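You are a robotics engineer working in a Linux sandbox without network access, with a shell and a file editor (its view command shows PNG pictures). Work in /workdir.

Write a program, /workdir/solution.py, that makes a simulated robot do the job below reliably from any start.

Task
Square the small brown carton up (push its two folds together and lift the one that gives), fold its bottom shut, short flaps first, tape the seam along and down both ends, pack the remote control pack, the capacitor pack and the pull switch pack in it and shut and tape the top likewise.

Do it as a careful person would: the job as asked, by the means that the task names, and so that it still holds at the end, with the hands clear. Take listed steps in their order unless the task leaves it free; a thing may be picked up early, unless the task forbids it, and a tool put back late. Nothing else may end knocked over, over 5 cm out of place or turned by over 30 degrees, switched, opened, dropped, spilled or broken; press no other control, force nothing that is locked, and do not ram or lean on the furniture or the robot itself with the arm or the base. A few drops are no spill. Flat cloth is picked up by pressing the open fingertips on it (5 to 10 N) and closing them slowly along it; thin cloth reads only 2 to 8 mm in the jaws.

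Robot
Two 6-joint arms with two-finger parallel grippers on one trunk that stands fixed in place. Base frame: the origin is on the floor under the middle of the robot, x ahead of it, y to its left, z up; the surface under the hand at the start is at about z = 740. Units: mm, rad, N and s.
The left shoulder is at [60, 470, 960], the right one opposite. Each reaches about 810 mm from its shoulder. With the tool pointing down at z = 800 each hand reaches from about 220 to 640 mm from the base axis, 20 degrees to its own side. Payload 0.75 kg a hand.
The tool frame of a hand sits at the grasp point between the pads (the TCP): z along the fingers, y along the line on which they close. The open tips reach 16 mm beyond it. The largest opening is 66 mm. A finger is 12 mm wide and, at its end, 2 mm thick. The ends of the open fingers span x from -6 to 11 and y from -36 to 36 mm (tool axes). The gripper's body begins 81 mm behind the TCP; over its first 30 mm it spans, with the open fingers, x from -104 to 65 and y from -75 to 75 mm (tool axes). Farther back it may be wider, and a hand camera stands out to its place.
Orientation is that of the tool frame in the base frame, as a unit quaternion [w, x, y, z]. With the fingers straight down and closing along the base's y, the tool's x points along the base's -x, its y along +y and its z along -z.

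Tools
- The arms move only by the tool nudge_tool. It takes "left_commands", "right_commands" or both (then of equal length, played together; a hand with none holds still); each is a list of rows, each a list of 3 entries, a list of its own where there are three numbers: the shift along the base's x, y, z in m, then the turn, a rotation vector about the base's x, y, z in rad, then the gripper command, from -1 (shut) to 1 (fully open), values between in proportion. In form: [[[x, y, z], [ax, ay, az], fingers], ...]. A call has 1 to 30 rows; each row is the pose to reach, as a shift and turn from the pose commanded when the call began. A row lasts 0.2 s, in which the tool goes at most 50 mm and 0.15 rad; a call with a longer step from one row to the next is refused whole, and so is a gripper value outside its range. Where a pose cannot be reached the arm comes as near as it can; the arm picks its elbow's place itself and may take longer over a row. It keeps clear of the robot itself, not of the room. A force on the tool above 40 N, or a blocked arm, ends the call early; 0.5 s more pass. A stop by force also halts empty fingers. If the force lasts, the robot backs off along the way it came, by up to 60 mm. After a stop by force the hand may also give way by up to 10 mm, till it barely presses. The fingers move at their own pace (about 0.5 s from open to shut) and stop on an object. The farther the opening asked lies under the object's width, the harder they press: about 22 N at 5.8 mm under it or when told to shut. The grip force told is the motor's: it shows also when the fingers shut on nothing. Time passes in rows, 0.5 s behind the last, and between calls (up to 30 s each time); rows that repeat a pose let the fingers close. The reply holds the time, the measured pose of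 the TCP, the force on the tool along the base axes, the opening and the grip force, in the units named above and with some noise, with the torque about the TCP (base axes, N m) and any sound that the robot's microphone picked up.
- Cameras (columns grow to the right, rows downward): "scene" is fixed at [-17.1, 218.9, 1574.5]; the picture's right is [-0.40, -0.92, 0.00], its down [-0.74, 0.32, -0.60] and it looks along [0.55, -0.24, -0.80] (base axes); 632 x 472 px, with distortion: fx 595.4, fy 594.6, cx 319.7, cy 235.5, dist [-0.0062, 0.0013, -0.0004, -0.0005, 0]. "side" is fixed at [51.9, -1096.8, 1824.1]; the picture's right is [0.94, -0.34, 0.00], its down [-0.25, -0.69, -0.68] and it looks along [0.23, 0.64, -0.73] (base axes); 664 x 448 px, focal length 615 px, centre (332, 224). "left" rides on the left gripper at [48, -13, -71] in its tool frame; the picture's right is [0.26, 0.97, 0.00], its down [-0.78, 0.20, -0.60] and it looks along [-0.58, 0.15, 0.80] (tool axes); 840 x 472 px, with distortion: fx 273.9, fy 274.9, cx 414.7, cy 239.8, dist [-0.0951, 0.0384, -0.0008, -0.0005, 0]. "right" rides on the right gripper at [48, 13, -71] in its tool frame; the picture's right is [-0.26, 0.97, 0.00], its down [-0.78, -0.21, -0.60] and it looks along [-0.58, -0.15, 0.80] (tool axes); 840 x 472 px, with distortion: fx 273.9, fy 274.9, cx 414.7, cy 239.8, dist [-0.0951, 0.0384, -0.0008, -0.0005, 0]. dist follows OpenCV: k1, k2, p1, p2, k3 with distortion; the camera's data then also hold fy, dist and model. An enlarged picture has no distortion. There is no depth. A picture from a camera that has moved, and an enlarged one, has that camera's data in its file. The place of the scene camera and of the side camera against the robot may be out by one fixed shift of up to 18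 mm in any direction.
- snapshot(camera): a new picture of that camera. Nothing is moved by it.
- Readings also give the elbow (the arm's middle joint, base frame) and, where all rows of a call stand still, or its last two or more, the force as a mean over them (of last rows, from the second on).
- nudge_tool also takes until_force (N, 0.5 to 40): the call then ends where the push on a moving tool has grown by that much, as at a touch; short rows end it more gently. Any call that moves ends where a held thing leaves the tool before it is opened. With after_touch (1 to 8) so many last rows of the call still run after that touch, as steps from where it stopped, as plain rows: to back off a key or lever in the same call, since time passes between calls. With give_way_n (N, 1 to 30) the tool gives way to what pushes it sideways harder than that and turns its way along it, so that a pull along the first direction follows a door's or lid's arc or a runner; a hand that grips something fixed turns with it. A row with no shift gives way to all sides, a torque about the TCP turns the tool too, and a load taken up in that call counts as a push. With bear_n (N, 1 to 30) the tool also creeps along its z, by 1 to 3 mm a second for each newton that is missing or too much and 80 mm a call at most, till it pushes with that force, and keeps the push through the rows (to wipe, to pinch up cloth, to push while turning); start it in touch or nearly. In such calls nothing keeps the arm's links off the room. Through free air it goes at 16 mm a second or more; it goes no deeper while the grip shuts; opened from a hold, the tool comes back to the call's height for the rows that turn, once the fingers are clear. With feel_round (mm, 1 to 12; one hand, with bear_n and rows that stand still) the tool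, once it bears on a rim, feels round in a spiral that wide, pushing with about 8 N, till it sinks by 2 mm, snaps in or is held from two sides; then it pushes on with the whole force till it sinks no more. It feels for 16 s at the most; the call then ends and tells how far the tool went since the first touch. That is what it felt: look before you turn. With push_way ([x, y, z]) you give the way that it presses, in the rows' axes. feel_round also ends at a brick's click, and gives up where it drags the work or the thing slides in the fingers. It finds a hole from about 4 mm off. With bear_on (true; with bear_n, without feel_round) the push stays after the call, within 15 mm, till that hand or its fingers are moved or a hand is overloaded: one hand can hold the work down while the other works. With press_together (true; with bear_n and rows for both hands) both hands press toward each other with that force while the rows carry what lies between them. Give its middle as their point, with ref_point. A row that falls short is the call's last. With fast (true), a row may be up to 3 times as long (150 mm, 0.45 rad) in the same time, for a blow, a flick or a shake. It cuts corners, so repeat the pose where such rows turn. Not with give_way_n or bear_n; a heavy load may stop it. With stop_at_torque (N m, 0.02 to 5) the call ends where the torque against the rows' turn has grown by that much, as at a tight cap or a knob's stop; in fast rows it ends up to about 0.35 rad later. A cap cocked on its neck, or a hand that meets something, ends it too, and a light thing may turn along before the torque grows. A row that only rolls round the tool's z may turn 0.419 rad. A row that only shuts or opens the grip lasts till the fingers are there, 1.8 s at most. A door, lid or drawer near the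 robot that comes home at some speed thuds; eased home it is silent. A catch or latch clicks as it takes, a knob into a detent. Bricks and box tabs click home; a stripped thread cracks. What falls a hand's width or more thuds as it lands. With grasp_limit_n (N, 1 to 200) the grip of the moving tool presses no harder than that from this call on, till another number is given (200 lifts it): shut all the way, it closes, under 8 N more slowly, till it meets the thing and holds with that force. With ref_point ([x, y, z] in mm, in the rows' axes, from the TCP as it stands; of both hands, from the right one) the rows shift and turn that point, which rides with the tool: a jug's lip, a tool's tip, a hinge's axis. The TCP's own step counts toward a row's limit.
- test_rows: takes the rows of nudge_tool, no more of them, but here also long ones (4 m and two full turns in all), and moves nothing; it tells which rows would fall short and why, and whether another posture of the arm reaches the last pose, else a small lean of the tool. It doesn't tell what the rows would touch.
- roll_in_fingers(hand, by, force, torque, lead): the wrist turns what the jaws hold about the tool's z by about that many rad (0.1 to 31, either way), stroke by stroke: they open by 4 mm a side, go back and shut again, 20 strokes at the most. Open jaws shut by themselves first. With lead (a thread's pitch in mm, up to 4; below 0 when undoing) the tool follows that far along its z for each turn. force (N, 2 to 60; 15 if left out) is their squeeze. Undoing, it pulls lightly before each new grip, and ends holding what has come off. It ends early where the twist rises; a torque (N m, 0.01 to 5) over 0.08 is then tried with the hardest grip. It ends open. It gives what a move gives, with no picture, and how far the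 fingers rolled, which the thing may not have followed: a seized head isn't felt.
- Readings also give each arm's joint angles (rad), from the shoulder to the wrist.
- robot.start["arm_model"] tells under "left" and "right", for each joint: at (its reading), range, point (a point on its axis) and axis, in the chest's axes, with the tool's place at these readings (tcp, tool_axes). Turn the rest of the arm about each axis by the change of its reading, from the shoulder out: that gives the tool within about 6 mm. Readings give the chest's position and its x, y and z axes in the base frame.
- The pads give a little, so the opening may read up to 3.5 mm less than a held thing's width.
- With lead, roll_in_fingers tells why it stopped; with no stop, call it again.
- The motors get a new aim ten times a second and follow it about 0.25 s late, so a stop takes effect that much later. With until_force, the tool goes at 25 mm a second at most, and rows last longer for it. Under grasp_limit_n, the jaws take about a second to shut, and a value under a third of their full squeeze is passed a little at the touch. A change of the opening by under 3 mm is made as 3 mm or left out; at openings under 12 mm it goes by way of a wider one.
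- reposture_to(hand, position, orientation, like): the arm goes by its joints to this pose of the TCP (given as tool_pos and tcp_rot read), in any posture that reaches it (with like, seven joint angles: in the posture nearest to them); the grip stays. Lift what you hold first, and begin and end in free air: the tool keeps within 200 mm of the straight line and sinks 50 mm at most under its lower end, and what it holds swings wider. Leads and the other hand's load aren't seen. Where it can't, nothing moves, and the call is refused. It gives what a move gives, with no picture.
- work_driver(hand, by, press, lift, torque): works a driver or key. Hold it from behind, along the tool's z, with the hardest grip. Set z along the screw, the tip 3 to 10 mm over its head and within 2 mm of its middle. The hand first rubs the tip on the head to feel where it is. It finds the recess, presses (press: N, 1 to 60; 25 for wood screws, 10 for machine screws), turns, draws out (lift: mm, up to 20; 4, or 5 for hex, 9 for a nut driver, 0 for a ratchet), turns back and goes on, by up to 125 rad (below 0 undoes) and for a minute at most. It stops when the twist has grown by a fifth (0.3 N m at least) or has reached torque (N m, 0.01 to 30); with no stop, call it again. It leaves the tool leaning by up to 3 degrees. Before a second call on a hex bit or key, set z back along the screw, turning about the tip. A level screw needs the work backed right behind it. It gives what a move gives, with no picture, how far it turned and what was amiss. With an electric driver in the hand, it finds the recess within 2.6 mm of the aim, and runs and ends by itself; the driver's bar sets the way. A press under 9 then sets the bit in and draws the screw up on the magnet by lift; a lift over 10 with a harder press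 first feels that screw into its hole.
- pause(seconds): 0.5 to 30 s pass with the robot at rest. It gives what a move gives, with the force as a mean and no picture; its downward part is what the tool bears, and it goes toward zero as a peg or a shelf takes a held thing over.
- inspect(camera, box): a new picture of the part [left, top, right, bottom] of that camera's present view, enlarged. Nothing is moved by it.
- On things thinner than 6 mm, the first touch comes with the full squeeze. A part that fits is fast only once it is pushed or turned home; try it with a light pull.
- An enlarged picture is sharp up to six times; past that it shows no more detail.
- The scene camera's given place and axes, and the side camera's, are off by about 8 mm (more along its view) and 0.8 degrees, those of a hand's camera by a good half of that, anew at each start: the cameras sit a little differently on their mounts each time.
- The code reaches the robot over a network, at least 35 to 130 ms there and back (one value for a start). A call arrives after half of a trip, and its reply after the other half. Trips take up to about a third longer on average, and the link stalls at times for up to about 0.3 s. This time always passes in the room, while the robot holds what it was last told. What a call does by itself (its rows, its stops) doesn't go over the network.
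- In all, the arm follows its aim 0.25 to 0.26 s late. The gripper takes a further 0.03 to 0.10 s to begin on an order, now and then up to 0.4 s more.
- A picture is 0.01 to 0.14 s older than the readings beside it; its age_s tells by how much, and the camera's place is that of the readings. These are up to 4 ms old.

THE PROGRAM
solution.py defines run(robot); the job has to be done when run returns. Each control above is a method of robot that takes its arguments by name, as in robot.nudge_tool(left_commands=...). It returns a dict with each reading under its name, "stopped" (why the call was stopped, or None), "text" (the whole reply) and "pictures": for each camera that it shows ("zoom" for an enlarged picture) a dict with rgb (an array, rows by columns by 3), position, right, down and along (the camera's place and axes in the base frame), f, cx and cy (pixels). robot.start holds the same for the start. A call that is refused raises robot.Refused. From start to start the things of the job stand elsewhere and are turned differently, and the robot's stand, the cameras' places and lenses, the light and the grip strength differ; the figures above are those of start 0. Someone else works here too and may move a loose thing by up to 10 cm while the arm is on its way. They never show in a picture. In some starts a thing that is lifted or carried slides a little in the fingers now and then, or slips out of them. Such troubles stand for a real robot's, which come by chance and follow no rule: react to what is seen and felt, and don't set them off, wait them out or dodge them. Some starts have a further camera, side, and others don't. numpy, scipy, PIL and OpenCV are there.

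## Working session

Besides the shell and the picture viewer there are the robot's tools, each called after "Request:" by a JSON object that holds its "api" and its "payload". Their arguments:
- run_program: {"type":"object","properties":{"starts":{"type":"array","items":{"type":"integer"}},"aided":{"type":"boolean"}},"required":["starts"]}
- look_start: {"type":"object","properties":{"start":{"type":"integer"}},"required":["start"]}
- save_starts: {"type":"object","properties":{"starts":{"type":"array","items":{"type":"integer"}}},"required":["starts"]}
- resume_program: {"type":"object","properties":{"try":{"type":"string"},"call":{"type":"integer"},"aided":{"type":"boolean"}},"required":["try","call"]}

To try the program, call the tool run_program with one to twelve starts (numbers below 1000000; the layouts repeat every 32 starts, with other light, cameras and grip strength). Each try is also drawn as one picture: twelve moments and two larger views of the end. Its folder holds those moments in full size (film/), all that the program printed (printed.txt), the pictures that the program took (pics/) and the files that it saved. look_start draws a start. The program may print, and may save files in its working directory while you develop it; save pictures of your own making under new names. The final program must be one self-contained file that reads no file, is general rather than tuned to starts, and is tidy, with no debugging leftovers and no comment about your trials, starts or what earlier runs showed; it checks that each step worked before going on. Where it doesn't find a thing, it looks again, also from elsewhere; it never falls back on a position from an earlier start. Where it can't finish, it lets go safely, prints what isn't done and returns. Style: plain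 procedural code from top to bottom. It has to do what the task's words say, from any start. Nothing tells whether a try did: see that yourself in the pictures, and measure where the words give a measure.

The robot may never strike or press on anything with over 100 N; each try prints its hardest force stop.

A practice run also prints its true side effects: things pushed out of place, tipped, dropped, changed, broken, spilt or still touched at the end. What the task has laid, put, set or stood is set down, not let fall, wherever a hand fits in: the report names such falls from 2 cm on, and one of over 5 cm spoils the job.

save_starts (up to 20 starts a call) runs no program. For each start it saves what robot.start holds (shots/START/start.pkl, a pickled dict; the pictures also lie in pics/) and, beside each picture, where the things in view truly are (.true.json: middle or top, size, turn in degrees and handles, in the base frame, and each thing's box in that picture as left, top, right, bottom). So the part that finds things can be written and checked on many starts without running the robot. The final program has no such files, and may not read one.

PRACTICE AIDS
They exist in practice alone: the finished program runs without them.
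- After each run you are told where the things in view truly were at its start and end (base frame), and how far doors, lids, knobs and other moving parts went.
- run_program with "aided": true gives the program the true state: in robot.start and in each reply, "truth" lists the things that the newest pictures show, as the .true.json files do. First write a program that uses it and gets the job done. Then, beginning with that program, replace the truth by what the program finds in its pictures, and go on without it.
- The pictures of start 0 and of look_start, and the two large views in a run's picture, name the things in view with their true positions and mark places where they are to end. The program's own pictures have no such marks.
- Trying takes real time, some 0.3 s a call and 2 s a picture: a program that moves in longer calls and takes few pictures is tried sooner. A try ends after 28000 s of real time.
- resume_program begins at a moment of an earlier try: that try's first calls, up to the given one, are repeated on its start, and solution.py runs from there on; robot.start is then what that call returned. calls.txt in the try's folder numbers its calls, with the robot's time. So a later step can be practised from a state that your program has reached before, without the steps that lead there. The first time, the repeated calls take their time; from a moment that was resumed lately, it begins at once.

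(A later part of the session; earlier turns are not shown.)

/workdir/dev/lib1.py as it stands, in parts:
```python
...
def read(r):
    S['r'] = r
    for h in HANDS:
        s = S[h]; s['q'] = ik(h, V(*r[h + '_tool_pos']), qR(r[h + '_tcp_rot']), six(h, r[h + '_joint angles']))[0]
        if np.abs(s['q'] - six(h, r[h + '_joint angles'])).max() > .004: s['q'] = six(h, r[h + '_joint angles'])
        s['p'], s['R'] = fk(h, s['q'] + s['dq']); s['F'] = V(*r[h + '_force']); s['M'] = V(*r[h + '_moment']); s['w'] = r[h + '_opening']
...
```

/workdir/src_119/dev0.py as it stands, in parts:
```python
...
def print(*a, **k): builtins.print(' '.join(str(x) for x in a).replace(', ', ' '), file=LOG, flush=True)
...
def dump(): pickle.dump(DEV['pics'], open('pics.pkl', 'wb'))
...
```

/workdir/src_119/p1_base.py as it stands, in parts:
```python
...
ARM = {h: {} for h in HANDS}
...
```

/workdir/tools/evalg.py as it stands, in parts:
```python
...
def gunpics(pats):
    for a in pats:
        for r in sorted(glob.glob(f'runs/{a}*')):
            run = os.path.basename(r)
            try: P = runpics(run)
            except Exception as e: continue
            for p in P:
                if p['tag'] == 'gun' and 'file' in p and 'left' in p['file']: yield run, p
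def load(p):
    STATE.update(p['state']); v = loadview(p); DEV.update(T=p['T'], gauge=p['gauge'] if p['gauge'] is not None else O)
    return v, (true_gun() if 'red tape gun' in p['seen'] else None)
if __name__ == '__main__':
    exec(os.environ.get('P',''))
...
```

View /workdir/view/g.png

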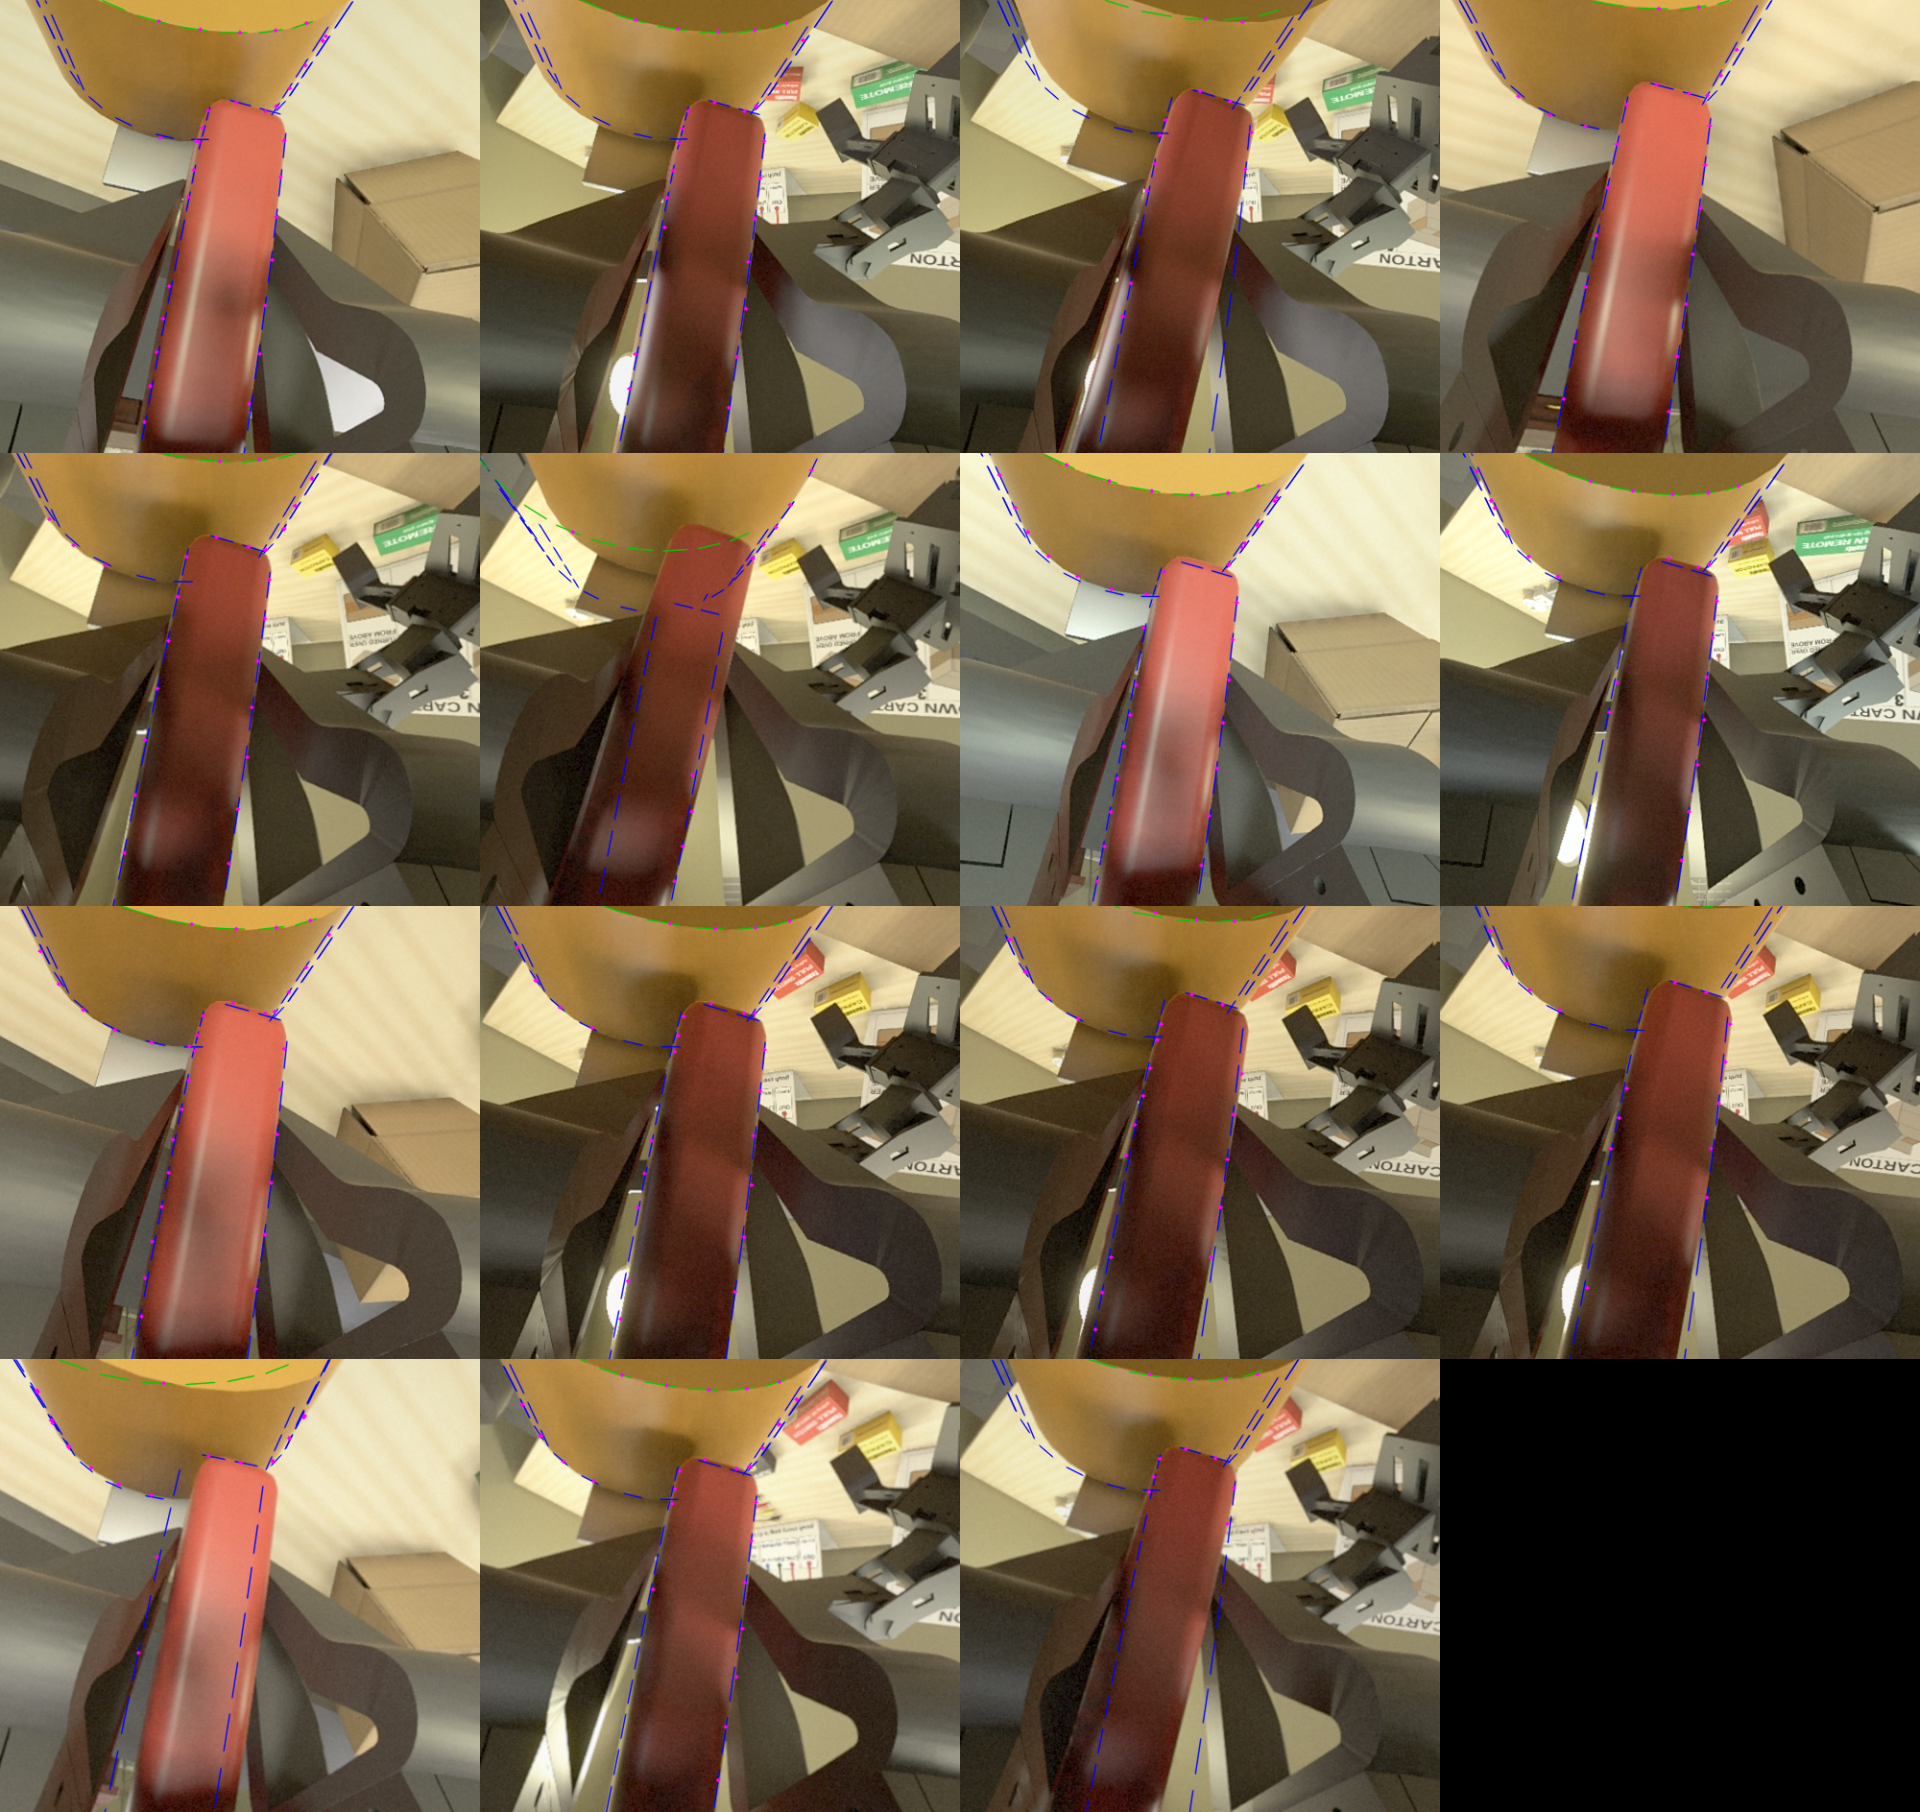

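```bash
cd /workdir; sed -n 135,164p src/p2_vision.py; grep -n "^BROWN\|^LIGHT\|BROWN, LIGHT" src/p2_vision.py; cat > /tmp/g2.py <<'E'
import sys
src=open('/workdir/tools/evalg.py').read(); exec(src[:src.index("if __name__")])
D=[]
for run, p in gunpics(sys.argv[1].split(',')):
    if 'red tape gun' not in p['seen']: continue
    v, t = load(p); D.append((run, p['n'], p['step'], dict(v, hidden=False), t, dict(ARM['left'])))
pickle.dump(D, open('/tmp/gunpics.pkl','wb')); print(len(D))
E
python /tmp/g2.py 086,091,092,093,095,120,121
```

```text
    behind = np.where((enter < leave) & (leave > 0), enter, np.inf).min(1) - distance
    seen = behind > 4.5
    return block[seen], local[seen], np.isinf(behind[seen])


def piece_pixels(view, shape, pieces):
    """Both ends of each piece in the picture, and its normal toward the inside."""
    start, end, inside = project(view, piece_points(shape, pieces)).transpose(1, 0, 2)
    normal = (end - start)[:, ::-1] * (1, -1)
    normal *= np.sign(np.sum(normal * (inside - (start + end) / 2), 1))[:, None]
    return start, end, normal / (norm(normal, axis=1)[:, None] + 1e-9)


def edge_profiles(view, shape, pieces, colour, reach, loose):
    """How strong a step lies at each half pixel across each piece.

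    Against the room that is a step into the colour; one in brightness alone counts by the share `loose`.
    """
    start, end, normal = piece_pixels(view, shape, pieces)
    across = np.arange(-reach - 1.5, reach + 1.6, .5)
    along = start[:, None] + (end - start)[:, None] * np.linspace(0, 1, 8)[:, None]
    pixels = along[:, None] + (across[:, None] * normal[:, None])[:, :, None]
    tone, light = (sample(feature(view, c), pixels).mean(2) for c in (colour, LIGHT))
    tone, light = tone[:, 6:] - tone[:, :-6], light[:, 6:] - light[:, :-6]
    tone = np.maximum(tone + np.minimum(tone, loose * np.abs(light)).clip(0), loose * np.abs(light) - .03)
    strength = np.where(pieces[2][:, None], tone, np.maximum(light, -.6 * light))
    strength[norm(end - start, axis=1) < 4] = np.nan
    return across[3:-3], strength, (start + end) / 2, normal


5:LIGHT, BROWN = V(1, 1, 1) / 3, V(2, -1, -1)
219
```

```bash
cd /workdir; ls; wc -l src/p*.py; cat src/p4_tape.py
```

```text
__pycache__
dev
final_094.py
final_098.py
final_104.py
final_109.py
final_116.py
final_119.py
pics
runs
shots
solution.py
src
src_079
src_091
src_093
src_096
src_097
src_098
src_103
src_109
src_116
src_119
start0
tools
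view
  352 src/p1_base.py
  604 src/p2_vision.py
  436 src/p3_steps.py
  528 src/p4_tape.py
  162 src/p5_job.py
 2082 total

# ---------------------------------------------------------------- the tape gun

ROLLER = V(139.5, -47.5, 0)    # in the gun's axes
PINCH = V(3, 0, 12)            # where the fingertips bear, in the tool's axes
GUN_WEIGHT = 3.4
STAND = blocks(((STAND_FRONT - 200, 0, 735), 0, (200, 600, 98)))
HELD_GUN = blocks(((-90, -16.5, 0), 0, (63, 10, 15)), *[((35, 9, 0), by, (53.8, 7.1, 24)) for by in range(0, 180, 15)])


def gun_in_hand(swung, grasp):
    """The gun's middle and axes in the tool's axes, hanging by that angle from a grasp point on its handle."""
    axes = np.array([[cosd(swung), 0, sind(swung)], [0, -1, 0], [sind(swung), 0, -cosd(swung)]]).T
    return -axes @ grasp, axes


def carry_gun(middle, axes):
    STATE['gun'] = middle, axes
    ARM['left'].update(push_at=middle + axes @ ROLLER, load=GUN_WEIGHT, load_at=middle + axes @ V(25, 0, -5))


def gun_pose(roller, way, forward_by):
    """The left hand's pose with the roller at a point, the nose down and the handle leaning along `way`."""
    middle, axes = STATE['gun']
    nose, axle = -Z * cosd(forward_by) - way * sind(forward_by), np.cross(Z, way)
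    gun = np.column_stack([nose, np.cross(axle, nose), axle])
    R = gun @ axes.T
    return roller - gun @ ROLLER - R @ middle, R


def gun_grasp(place, up=0):
    nose = heading(place[2])
    side = np.cross(Z, nose)
    return V(*place[:2], TABLE + 23 + up) - nose * 43 - side * 16.5, frame(-Z, -side)


def held_gun_outline(view, shape):
    """The handle's and the roll's outline, and the near rim of the roll's face."""
    block, local, _ = outline(view, shape, 10)
    rim = [[heading(a + by) * r + (125, 25.5, 24) for by, r in ((-5, 54), (5, 54), (0, 53))]
           for a in range(120, 225, 10)]
    return np.r_[block, [0] * len(rim)], np.vstack([local, rim]), np.arange(len(block) + len(rim)) < len(block)


def see_gun_in_hand():
    """Finds how the gun hangs in the left hand: how far swung, where gripped, how twisted and pried."""
    def hanging(x):
        middle, axes = gun_in_hand(x[0], V(x[1], -17, x[2]))
        askew = rotvec(axes @ np.radians([x[3], 0, x[4]]))
        return askew @ middle, askew @ axes

    def model(x, view):
        middle, axes = hanging(x)
        return moved(HELD_GUN, arm['R'] @ axes, O, arm['p'] + arm['R'] @ middle)

    def fit(guess):
        return refine([view], model, V(*guess, 0), V(.8, 6, 4, 1.5, .3), V(1, -1, 0), (24, 12, 6, 3), held_gun_outline)
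    arm, view = ARM['left'], dict(snapshot('left'), hidden=False)
    guesses = (48, -52, -13, -1), (48, -40, -10, -1), (48, -62, -15, -1), (41, -50, 10, -1), (48, -50, -12, -8)
    x, met, _ = max(map(fit, guesses), key=lambda result: result[1])
    if met < .3 or x[2] > 3:
        raise RuntimeError('the tape gun does not hang in the hand as it should')
    carry_gun(*hanging(x))


def lies_on_plate(place):
    return gun_frame(place)[1][2, 2] > cosd(12)


def take_gun():
    """Takes the gun by its handle, lightly at first, so that it swings nose down against the hand."""
    for attempt in range(4):
        place = find_thing(GUN, STATE['things'][GUN], 130, ['left'])
        if not lies_on_plate(place):
            STATE['gun_astray'] = True
            break
        swing('left', *gun_grasp(place, 150), .6)
        go('left', gun_grasp(place, 70))
        settle('left')
        seen = fit_gun([snapshot('left')], place, 20, 0)
        if seen is None or norm(wrap(seen - place)[:3]) > 10:
            shift('left', Z * 150)
            continue
        go('left', gun_grasp(seen), step=12)
        settle('left')
        set_grip('left', -1, 2, grasp_limit_n=13)
        if not 12 < ARM['left']['opening'] < 29:
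            set_grip('left', .6)
            shift('left', Z * 200)
            continue
        STATE.setdefault('gun_home', seen)
        STATE['gun'] = gun_in_hand(0, V(-42, -16.5, -7))
        shift('left', Z * 135, step=12)
        set_grip('left', -1, 3, grasp_limit_n=200)
        shift('left', Z * 100, step=20)
        see_gun_in_hand()
        go('left', gun_pose(V(400, 330, 900), Y, 0), by_joints=True)
        return
    raise RuntimeError('the tape gun could not be taken')


def put_gun_back():
    """Sets the gun's nose on the table where it lay and lowers the handle about it."""
    def handle(angle, up=0):
        return nose_tip + Z * up + turn(np.cross(Z, nose), angle) @ (Z * 21 - nose * 195), R
    place = STATE['gun_home']
    nose, R = heading(place[2]), gun_grasp(place)[1]
    nose_tip = gun_grasp(place, -22)[0] + nose * 190
    arm, beside = ARM['left'], gun_pose(V(400, 330, 930), Y, 0)
    roller = arm['aim_p'] + arm['aim_R'] @ arm['push_at']
    if roller[1] < 290:
        clear = STATE['carton']['middle'][2] + 145
        go('left', (*drawn_in('left', arm['aim_p'] + Z * max(0, clear - roller[2]), arm['aim_R']), None, O), step=15)
        go('left', gun_pose(V(370, 280, max(clear, 930)), Y, 0), by_joints=True)
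    go('left', (*beside, None, O), by_joints=True)
    go('left', handle(45, 60), by_joints=True)
    go('left', handle(45, 10), step=12)
    ARM['left'].update(push_at=O, load=1.5)
    go('left', handle(45), handle(39), handle(29), step=8, grasp_limit_n=13)
    ARM['left'].update(load=0)
    go('left', handle(20), handle(10), handle(0), step=8, dwell=1)
    set_grip('left', .5, 2, grasp_limit_n=200)
    del STATE['gun']
    STATE['things'][GUN] = place.copy()
    shift('left', Z * 150)


def gun_is_home():
    """Whether the gun lies where it belongs; one that has slipped from the hand is sought."""
    if STATE.get('gun_astray'):
        home, guess = STATE['gun_home'], STATE['things'][GUN]
        place = find_thing(GUN, guess, 220)
        if norm(place[:2] - guess[:2]) > 100:
            place = find_thing(GUN, place, 160)
        STATE['gun_astray'] = (not lies_on_plate(place) or norm(place[:2] - home[:2]) > 35
                               or abs(wrap(place[2] - home[2])) > 18)
    return not STATE.get('gun_astray')


def slide_gun(place, others):
    """Slides the gun out into the open under a fingertip; one that is on edge is laid over to its roomier side."""
    def room_to_fall(side):
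        points = np.vstack([top, middle + V((-150, -16, 0), (-90, -16, 0), ROLLER) @ axes.T])
        fallen = points + (side - Z) * (points[:, 2:] - TABLE) + (side + Z) * 29
        return min(clearance(fallen, others), fallen[0, 0] - STATE['edge'], 20) - 5 * side @ axle

    def merit(R):
        poses = [(point - R @ TIP, R) for point in (tip, tip + way, tip + Z * 60)]
        if not all(within_reach('left', *pose) for pose in [*poses, drawn_in('left', poses[0][0] + Z * 170, R)]):
            return -np.inf
        return min(20, *[clearance(hand_points(*pose, -1), [*others, handle]) for pose in poses]) - 30 * R[2, 2]
    middle, axes = gun_frame(place)
    axle, handle, top = axes[:, 2], moved(blocks(GUN_HANDLE), axes, O, middle), middle + axes @ V(35, 9, 0) + Z * 53
    if abs(axle[2]) < .5:
        way = max((axle, -axle), key=room_to_fall) * (70, 70, 0)
        tip = top + way / 7
    else:
        way = np.r_[np.clip((320, 340) - place[:2], -80, 80), 0]
        tip = middle + axes @ V(20, 0, 26 if axle[2] > 0 else -30)
    R = max((lean(heading(to), by) for to, by in grid(range(0, 360, 30), (0, 15, 30))), key=merit)
    p = tip - R @ TIP
    swing('left', *drawn_in('left', p + Z * 170, R), -1)
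    go('left', (p + Z * 15,))
    settle('left')
    expect()
    go('left', (p,), (p, None, None, -Z * 10), step=5, dwell=1)
    go('left', (p + way, None, None, unit(way) * 4 - Z * 10), step=10, dwell=1)
    go('left', (*drawn_in('left', p + way + Z * 170, R), None, O))


def fetch_gun(carton, attempt):
    """Raises a gun that is amiss by its handle's end, pinched so that it hangs, and lays it down at home.

    A grasp is: how far behind the gun's middle, the hand's roll, its way round the handle, its lean aside, and its
    lean once the gun hangs. The gun goes down with its nose trailing, for the roller would run off under a push.
    """
    def raising(grasp, share, up=0):
        behind, roll, round_by, aside, hanging = grasp
        R = axes @ ry(round_by) @ turn(X, aside) @ rz(roll)
        R = rotvec(logrot(rotvec(upright) @ axes @ ry(90 + hanging) @ rz(roll) @ R.T) * share) @ R
        pinched = middle + axes @ ROLLER + rotvec(upright * .85 * share) @ axes @ (V(-behind, -16.5, 0) - ROLLER)
        return pinched + Z * up - R @ PINCH, R

    def trailing(grasp, by, up=3):
        R, length = lean(heading(home[2]), .65 * by, grasp[1]), grasp[0] + 150 + by / 2
        pinched = V(150 + 1.3 * by - length * cosd(by), -16.5, 29 * cosd(by) + length * sind(by) + up)
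        return V(*home[:2], TABLE) + rz(home[2]) @ pinched - R @ PINCH, R

    def ways(grasp):
        p, R = raising(grasp, 0)
        stages = ([(V(*p[:2], max(p[2] + 70, 930)) - R[:, 2] * 70, R)],
                  [raising(grasp, share, 8) for share in (.1, .2, .4, .6, .8, 1)] + [raising(grasp, 1, 50)],
                  [trailing(grasp, 70, 30)] + [trailing(grasp, by) for by in range(70, -1, -10)])
        return [[drawn_in('left', *pose) for pose in stage] for stage in stages]

    def merit(grasp):
        p, R = raising(grasp, 0)
        if R[2, 2] > -.6 or not all(within_reach('left', *pose) for pose in sum(ways(grasp), [(p, R)])):
            return -np.inf
        hand = np.vstack([hand_points(p - R[:, 2] * back, R, .5) for back in (0, 20, 40, 80)])
        room = min(clearance(hand, others), 3 * clearance(hand, [handle]) - 9, 14)
        return room - (abs(grasp[0] - 100) + 2 * abs(grasp[3]) + abs(grasp[4]) / 4) / 12 - 12 * (1 + R[2, 2])
    place, home = STATE['things'][GUN], STATE['gun_home']
    middle, axes = gun_frame(place)
    handle, upright = moved(blocks(GUN_HANDLE), axes, O, middle), unit(np.cross(Z, axes[:, 0])) * np.arccos(-axes[2, 0])
    others = obstacles(GUN) + [carton['shape'], STAND, blocks((BENCH - Z * 50, 0, (600, 900, 50)))]
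    grasp = max(grid((85, 100, 115), (0, 180), range(-30, 211, 15), (-28, -14, 0, 14, 28), (-25, 0, 25)), key=merit)
    if merit(grasp) < 0 or attempt % 4 == 3:
        slide_gun(place, others)
        return
    (p, R), (above, up, down) = raising(grasp, 0), ways(grasp)
    swing('left', *above[0], .5)
    go('left', (p - R[:, 2] * 60,))
    settle('left')
    go('left', (p,), step=12)
    settle('left')
    set_grip('left', -1, 2, grasp_limit_n=13)
    expect()
    if not 12 < ARM['left']['opening'] < 34:
        raise RuntimeError('the fingers missed the tape gun')
    ARM['left'].update(load=GUN_WEIGHT / 2, load_at=O)
    go('left', *up[:-1], step=15, by_joints=True)
    ARM['left'].update(load=GUN_WEIGHT)
    go('left', up[-1], step=15, grasp_limit_n=200)
    go('left', down[0], step=20, by_joints=True)
    ARM['left'].update(load=GUN_WEIGHT / 4)
    STATE['things'][GUN] = home.copy()
    go('left', *down[1:], step=12, dwell=1, by_joints=True)
    ARM['left'].update(load=0)
    set_grip('left', .3, 2)
    shift('left', Z * 150)


def pressing_pose(carton, along, across, up, press=0, forward=0, turned=38, by=25):
    """The open right hand over the carton's top."""
    R = lean(rz(turned) @ carton['along'], by, 180)
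    tip = carton['middle'] + carton['along'] * along + carton['across'] * across + Z * (57 + up)
    return tip - R @ TIP, R, 1, carton['along'] * forward - Z * press


def roller_pose(seam, along, up, forward_by, push=0, press=0):
    """The left hand's waypoint with the roller at a place in the carton's axes, set right by what was found amiss.

    It allows for the soft wrist, which lets the roller drift aside, and for the arm's reach.
    """
    drift = np.interp(along, (-126, -100, 60, 100, 125), (np.interp(up, (4, 50, 82), (0, -3.5, -6)), -4, -3.5, -.5, .5))
    point = seam['middle'] + rz(seam['yaw']) @ (V(along, -drift, up) + seam['amiss'])
    while forward_by > 60 and not within_reach('left', *gun_pose(point - Z * 3, seam['along'], forward_by)):
        forward_by -= 1
    return (*gun_pose(point, seam['along'], forward_by), None, seam['along'] * push - Z * press)


def roller_place(seam):
    return (ARM['left']['p'] + ARM['left']['R'] @ ARM['left']['push_at'] - seam['middle']) @ rz(seam['yaw'])


def roll(seam, *stations, step=8, dwell=0):
    go('left', *[roller_pose(seam, *station) for station in stations], step=step, dwell=dwell)


def tape_near_end(seam, held):
    """Rolls the tape up the near end. It rips where it is laid; if it doesn't, the roller tries a little aside."""
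    def against(*stations, step=8):
        both(*[(roller_pose(seam, along, up, 0, push), holding_pose(held, 0, 20, max(0, push - 1.5)))
               for along, up, push in stations], step=step, dwell=1)
    amiss, aside, low = seam['amiss'], seam['amiss'][1], 13 if seam['kind'][1] else 6
    roll(seam, (-145, low, 0), step=20)
    settle('left')
    for push, more in ((6, 0), (7, 8), (7, -8), (9, 0)):
        STATE['heard'], amiss[:2] = '', (0, aside + more)
        against((-140, low, 0), (-128, low, 0), (-126, low, 5))
        amiss[0] = np.clip(roller_place(seam)[0] + 126, -10, 12)
        against((-126, low, push), (-126, 28, push), (-126, 50, push), step=6)
        if 'rip' in STATE['heard']:
            against((-126, 70, 5), (-125, 82, 3))
            amiss[0] = 0
            return
        against((-142, 45, 0), (-142, low, 0), step=12)
    raise RuntimeError('the tape did not stick')


def tape_along(seam, held):
    """Rolls the tape along the seam; the right hand makes way and then presses down behind the roller."""
    roll(seam, (-108, 80, 3, 1), (-102, 68, 4, 1, 5), (-85, 66, 4, 2, 7))
    if roller_place(seam)[0] < -92:
        roll(seam, (-95, 82, 4, 1), (-85, 68, 4, 1, 5), (-75, 66, 4, 2, 7))
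    if roller_place(seam)[0] < -92:
        raise RuntimeError('the roller did not get onto the flaps')
    go('right', holding_pose(held, 25), pressing_pose(seam, 80, -120, 90, turned=25, by=42), step=15)
    roll(seam, (-40, 66, 12, 2, 6), (0, 66, 15, 2, 6), (40, 66, 20, 2, 6), (75, 66, 30, 2, 6))
    go('right', pressing_pose(seam, 60, -140, 90, turned=25, by=42), pressing_pose(seam, -70, -120, 60, by=30),
       *[pressing_pose(seam, -80, -20, up, press) for up, press in ((25, 0), (0, 0), (0, 20))], step=20)


def tape_far_end(seam):
    """Rolls on till the roller drops over the edge, then down the far end, and tips the blade onto the tape.

    The gun lies nearly level for it, so that the wall does not pry it out of the fingers.
    """
    def against(up, forward_by, push, press=0, step=4):
        seam['amiss'][0] = roller_place(seam)[0] - 125
        both((roller_pose(seam, 125, up, forward_by, -push, press), pressing_pose(seam, -80, -20, 0, 20, .8 * push)),
             step=step, dwell=1)
    level = 81 if seam['kind'][1] else 86
    roll(seam, (84, 66, 50, 2, 6), (92, 64, level, 2, 5), dwell=1)
    top = roller_place(seam)[2]
    for along in range(104, 141, 6):
        roll(seam, (along, top, level, 0, 4.5 if along < 108 else 3), step=4, dwell=1)
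        if roller_place(seam)[2] < top - 6:
            break
    roll(seam, (roller_place(seam)[0] + 5, 48, level, 0, 2), step=4, dwell=1)
    for up, push in ((45, 3), (36, 4.5), (24, 5), (12, 5)):
        against(up, level, push, 1.5)
        seam['amiss'][1] -= .4
    STATE['heard'] = ''
    for forward_by in (55, 44, 38, 32, 26):
        if 'snap' not in STATE['heard']:
            against(16, forward_by, 5, step=8)


def run_tape(carton, held, aside):
    """Rolls the tape up the near end, along the seam and down the far end, and cuts it there.

    `held` is the carton as it stood when the right hand took over its flaps.
    """
    seam = dict(carton, amiss=V(0, aside, 0))
    way = gun_pose(V(295, 200, carton['middle'][2] + 100), heading(55), 0), roller_pose(seam, -130, 100, 3)
    go('left', *[drawn_in('left', *pose[:2]) for pose in (*way, roller_pose(seam, -150, 65, 3))])
    see_gun_in_hand()
    tape_near_end(seam, held)
    tape_along(seam, held)
    tape_far_end(seam)
    roll(seam, (165, 30, 30), (175, 80, 30), step=15)
    go('right', pressing_pose(carton, -80, -20, 0), pressing_pose(carton, -80, -20, 25), step=12)
    withdraw(60, 50)


def is_taped(carton):
    """Whether the flaps are shut and the tape runs along the seam and down both ends."""
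    if carton['flaps'].min() < 70:
        return False
    c, t = carton['middle'], carton['along']
    views = [look_from(h, V(*(c + SIDE[h] * (t * 250 + carton['across'] * 80))[:2], 1070).clip(230 * X - 999 * Y),
                       c + SIDE[h] * t * 80, Z) for h in HANDS]
    seam = taped_points(sum(views, []), carton, c + Z * 54 + np.linspace(-100, 100, 11)[:, None] * t)
    ends = [taped_points(view, carton, c + SIDE[h] * t * 113.5 + V(40, 30, 22, 10)[:, None] * Z)
            for h, view in zip(HANDS, views) if view]
    return len(ends) == 2 and seam.sum() >= 9 and np.all(ends)


# ---------------------------------------------------------------- packing

# For each pack: its place in the carton (along, across) and how hard it may be gripped.
PACKING = {'remote control pack': (25, -32, 14), 'capacitor pack': (60, 33, 11), 'pull switch pack': (-37, 33, 11)}


def pack_grasp(name, place, h, by, outward, skew, off):
    """A grasp across a pack, `off` from its middle, the hand leaning `by` along it and `outward` across it."""
    along = heading(wrap(place[2] + SIDE[h] * 50, 180) - SIDE[h] * 50)
    far_side = np.sign(np.cross(along, V(*place[:2], 0) - SHOULDER[h])[2])
    askew = rz(far_side * skew) @ along
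    R = turn(askew, far_side * outward) @ lean(askew, by)
    height = max(size_of(name, place)[2] - 24, 9 + 33 * sind(outward) * cosd(by))
    return V(*place[:2], TABLE + height) - along * off - R @ TIP, R


def pack_release(name, carton, h, off):
    along, across, _ = PACKING[name]
    t = -SIDE[h] * carton['along']
    R = turn(carton['along'], 12 * np.sign(across)) @ lean(t, 22)
    return carton['middle'] + t * (along - off - 6) + carton['across'] * across + Z * .75 * (PACKS[name][2] - 38), R


def best_grasp(name, place, carton):
    """The merit and the figures of the grasp on a pack that is best within reach and clear of all else."""
    others, options = obstacles(name) + [carton['shape']], []
    offs = {'remote control pack': (10, 22, 34), 'capacitor pack': (12,), 'pull switch pack': (-20,)}[name]
    for h in HANDS if name == 'remote control pack' else ('right',):
        for by, outward, skew, off in grid((22, 30, 37), (0, 7, 13), (0, 12), offs):
            p, R = pack_grasp(name, place, h, by, outward, skew, off)
            reach = max(wrist_reach(h, *pose) for pose in ((p, R), (p + Z * 60, R), pack_release(name, carton, h, off)))
            options.append((12 - max(0, reach - 572) / 2 - (by + 2 * outward + skew + off - offs[0] - 22) / 10,
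                            h, by, outward, skew, off))
    best = (-np.inf,)
    for merit, *grasp in sorted(options, reverse=True):
        if merit > best[0]:
            p, R = pack_grasp(name, place, *grasp)
            room = min(clearance(hand_points(p + d, R), others) for d in (O, Z * 30, Z * 60, R @ Z * -35, R @ Z * -80))
            best = max(best, (merit - max(0, 12 - room), *grasp))
    return best


def packing_place(name, carton):
    """Where the carton, its long flaps spread, leaves most room to take a pack; where it stands, if that will do."""
    def merit(place):
        spread = carton_at(*place, 90, (-77, 0, -77, 0), *carton['kind'])
        bother = 2 * (not is_at(carton, place)) + norm(place[:2] - (335, 10)) / 60
        return best_grasp(name, STATE['things'][name], spread)[0] - bother
    xs = [max(x, STATE['edge'] + 70) for x in (300, 330)]
    return max([*grid(xs, np.arange(-50, 71, 30), [90]), V(*carton['fit'][:2], 90)], key=merit)


def is_packed(name, carton):
    """Whether a pack is in the carton. One that is neither there nor known on the table is sought."""
    if name in STATE['things']:
        return False
    for aside in (-60, -130):
        views = look_from('right', V(carton['middle'][0], carton['middle'][1] + aside, 1120), carton['middle'], Z + Y)
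        if any(shows_pack(view, carton, name) for view in views):
            return True
    place = find_thing(name, V(*STATE['last_held'][:2], 90, FLAT), 170)
    if np.all(np.abs((V(*place[:2], 0) - carton['middle']) @ rz(carton['yaw']))[:2] < (LONG / 2, WIDE / 2)):
        del STATE['things'][name]
    return name not in STATE['things']


def grip_pack(name, h, p, R, width):
    go(h, (p - R[:, 2] * 45, R))
    settle(h)
    for back in (12, 0):
        go(h, (p - R[:, 2] * back,), step=12)
        if ARM[h]['force'][2] > 10:
            raise RuntimeError('the fingers came down on the ' + name)
    settle(h)
    set_grip(h, -1, 2, grasp_limit_n=PACKING[name][2])
    if abs(ARM[h]['opening'] - width) > 8:
        raise RuntimeError('the fingers missed the ' + name)
    del STATE['things'][name]
    STATE['pack'] = h, p, R, width


def lay_down(name, carton):
    """Takes a pack that stands on end by its top and tips it on the table, well past its balance."""
    def hold(spot, yaw, tipped, thick):
        height = (size[2] - 20) * cosd(tipped) + thick / 2 * sind(tipped)
        return V(*spot, TABLE + height), lean(heading(yaw), 55 - tipped)

    def merit(pose, *more_points):
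        p, R = pose
        room = clearance(np.vstack([hand_points(p, R), hand_points(p + Z * 70, R), *more_points]), others)
        too_far = max(0, wrist_reach(h, p + Z * 50, R) - 580) + 100 * (not within_reach(h, p, R))
        return min(room, 20) - too_far - norm(p[:2] - place[:2]) / 15
    h, place, others = 'right', STATE['things'][name], obstacles(name) + [carton['shape']]
    size = size_of(name, place)
    side = max(range(4), key=lambda k: merit(hold(place[:2], place[2] + 90 * k, 0, 0)) + 4 * (k % 2))
    p, R = hold(place[:2], place[2] + 90 * side, 0, 0)
    laid = grid((-30, 0, 30), np.linspace(-.6, .6, 5) * size[2], [-25])
    ends = [hold(place[:2] + d, 80, 60, size[side % 2]) for d in grid(range(-140, 1, 20), range(-100, 61, 20))]
    q, Q = max(ends, key=lambda end: merit(end, end[0] + laid))
    swing(h, *drawn_in(h, p + Z * 170 - R[:, 2] * 45, R), 1)
    grip_pack(name, h, p, R, size[1 - side % 2])
    go(h, (p + Z * 50,), (q + Z * 50, Q), step=12)
    settle(h)
    go(h, (q,), step=10)
    let_go_of_pack()
    go(h, (q + Z * 50, Q, 1), drawn_in(h, q + Z * 170, Q), step=20)
    park(h)


def stroke_pack(name, carton, h):
    """Draws a pack along under the shut fingertips: into reach or, if it stands on its side, till it topples."""
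    def pose(tip, press=0):
        leans = [lean(out, by) for by in range(20, 64, 2)]
        R = min(leans, key=lambda R: max(overreach(h, tip - R @ HEEL, R), -14))
        return tip - R @ HEEL, R, -1, -Z * press

    def merit(stroke):
        tip, d = stroke
        hand = [hand_points(*pose(tip + d + Z * up)) for up in (0, 40, 80)]
        room = clearance(np.vstack([body + d / 2, body + d, *hand]), others)
        return 3 * min(room, 12) - max(0, norm((top + d - SHOULDER[h])[:2]) - 640) / 2 - norm(d) / 10
    place, others = STATE['things'][name], obstacles(name) + [carton['shape']]
    size, axes = size_of(name, place), rz(place[2])
    top = V(*place[:2], TABLE + size[2])
    body = top + (grid(*[np.linspace(-.5, .5, 5)] * 2, [-.5]) * size) @ axes.T
    out = unit((top - SHOULDER[h]) * (1, 1, 0))
    if place[3] == ON_SIDE:
        strokes = [(top + d * (size[1] / 2 - 8), d * 42 - Z * 8) for d in (axes[:, 1], -axes[:, 1])]
    else:
        strokes = [(top - axes @ (out @ axes * size) / 4, d) for d in grid(range(-80, 0, 20), range(-60, 61, 20), [0])]
    tip, pull = max(strokes, key=merit)
    swing(h, *pose(tip + Z * 170 - out * 60)[:3])
    go(h, pose(tip + Z * 70 - out * 20), pose(tip + Z * 14), step=20)
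    settle(h)
    STATE['things'][name] = V(*(place[:2] + pull[:2]), place[2], FLAT)
    go(h, pose(tip), pose(tip, 6), step=3, dwell=1)
    go(h, pose(tip + pull / 2, 6), pose(tip + pull, 6), step=7, dwell=1)
    go(h, pose(tip + pull + Z * 25), pose(tip + pull + Z * 180), step=15)
    park(h)
    find_thing(name, STATE['things'][name], 130)


def pack(name, carton):
    """Sets a pack from the table into the carton, flat, so that the short flaps can be bent in over it."""
    place = STATE['things'][name]
    _, h, *grasp = best_grasp(name, place, carton)
    p, R = pack_grasp(name, place, h, *grasp)
    if place[3] == ON_SIDE or max(wrist_reach(h, p + Z * up, R) for up in (0, 60)) > 585:
        return stroke_pack(name, carton, h)
    above = drawn_in(h, p + Z * 170 - R[:, 2] * 70, R)
    swing(h, *above, 1)
    go(h, (p - R[:, 2] * 80,))
    settle(h)
    seen = fit_pack(name, [snapshot(h)], place, 20, [FLAT])
    if seen is None or norm(seen - place) > 14:
        go(h, above)
        park(h)
        seen = find_thing(name, place, 130)
        if norm(seen - place) > 8 or seen[3] != place[3]:
            return
        swing(h, *above, 1)
    STATE['things'][name] = seen
    p, R = pack_grasp(name, seen, h, *grasp)
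    grip_pack(name, h, p, R, size_of(name, seen)[1])
    q, Q = pack_release(name, carton, h, grasp[3])
    shift(h, Z * 60, step=12)
    go(h, drawn_in(h, V(p[0] - 30, p[1] + SIDE[h] * 10, 965), R), drawn_in(h, q + Z * 185, Q), (q + Z * 70,), step=22)
    settle(h)
    expect(carton)
    go(h, (q,), step=10)
    let_go_of_pack()
    go(h, (q + Z * 70,), drawn_in(h, q + Z * 165, Q), step=20)


def let_go_of_pack():
    h, _, _, width = STATE.pop('pack')
    STATE['last_held'] = ARM[h]['p']
    set_grip(h, (width + 7) / 33 - 1, 2)
```

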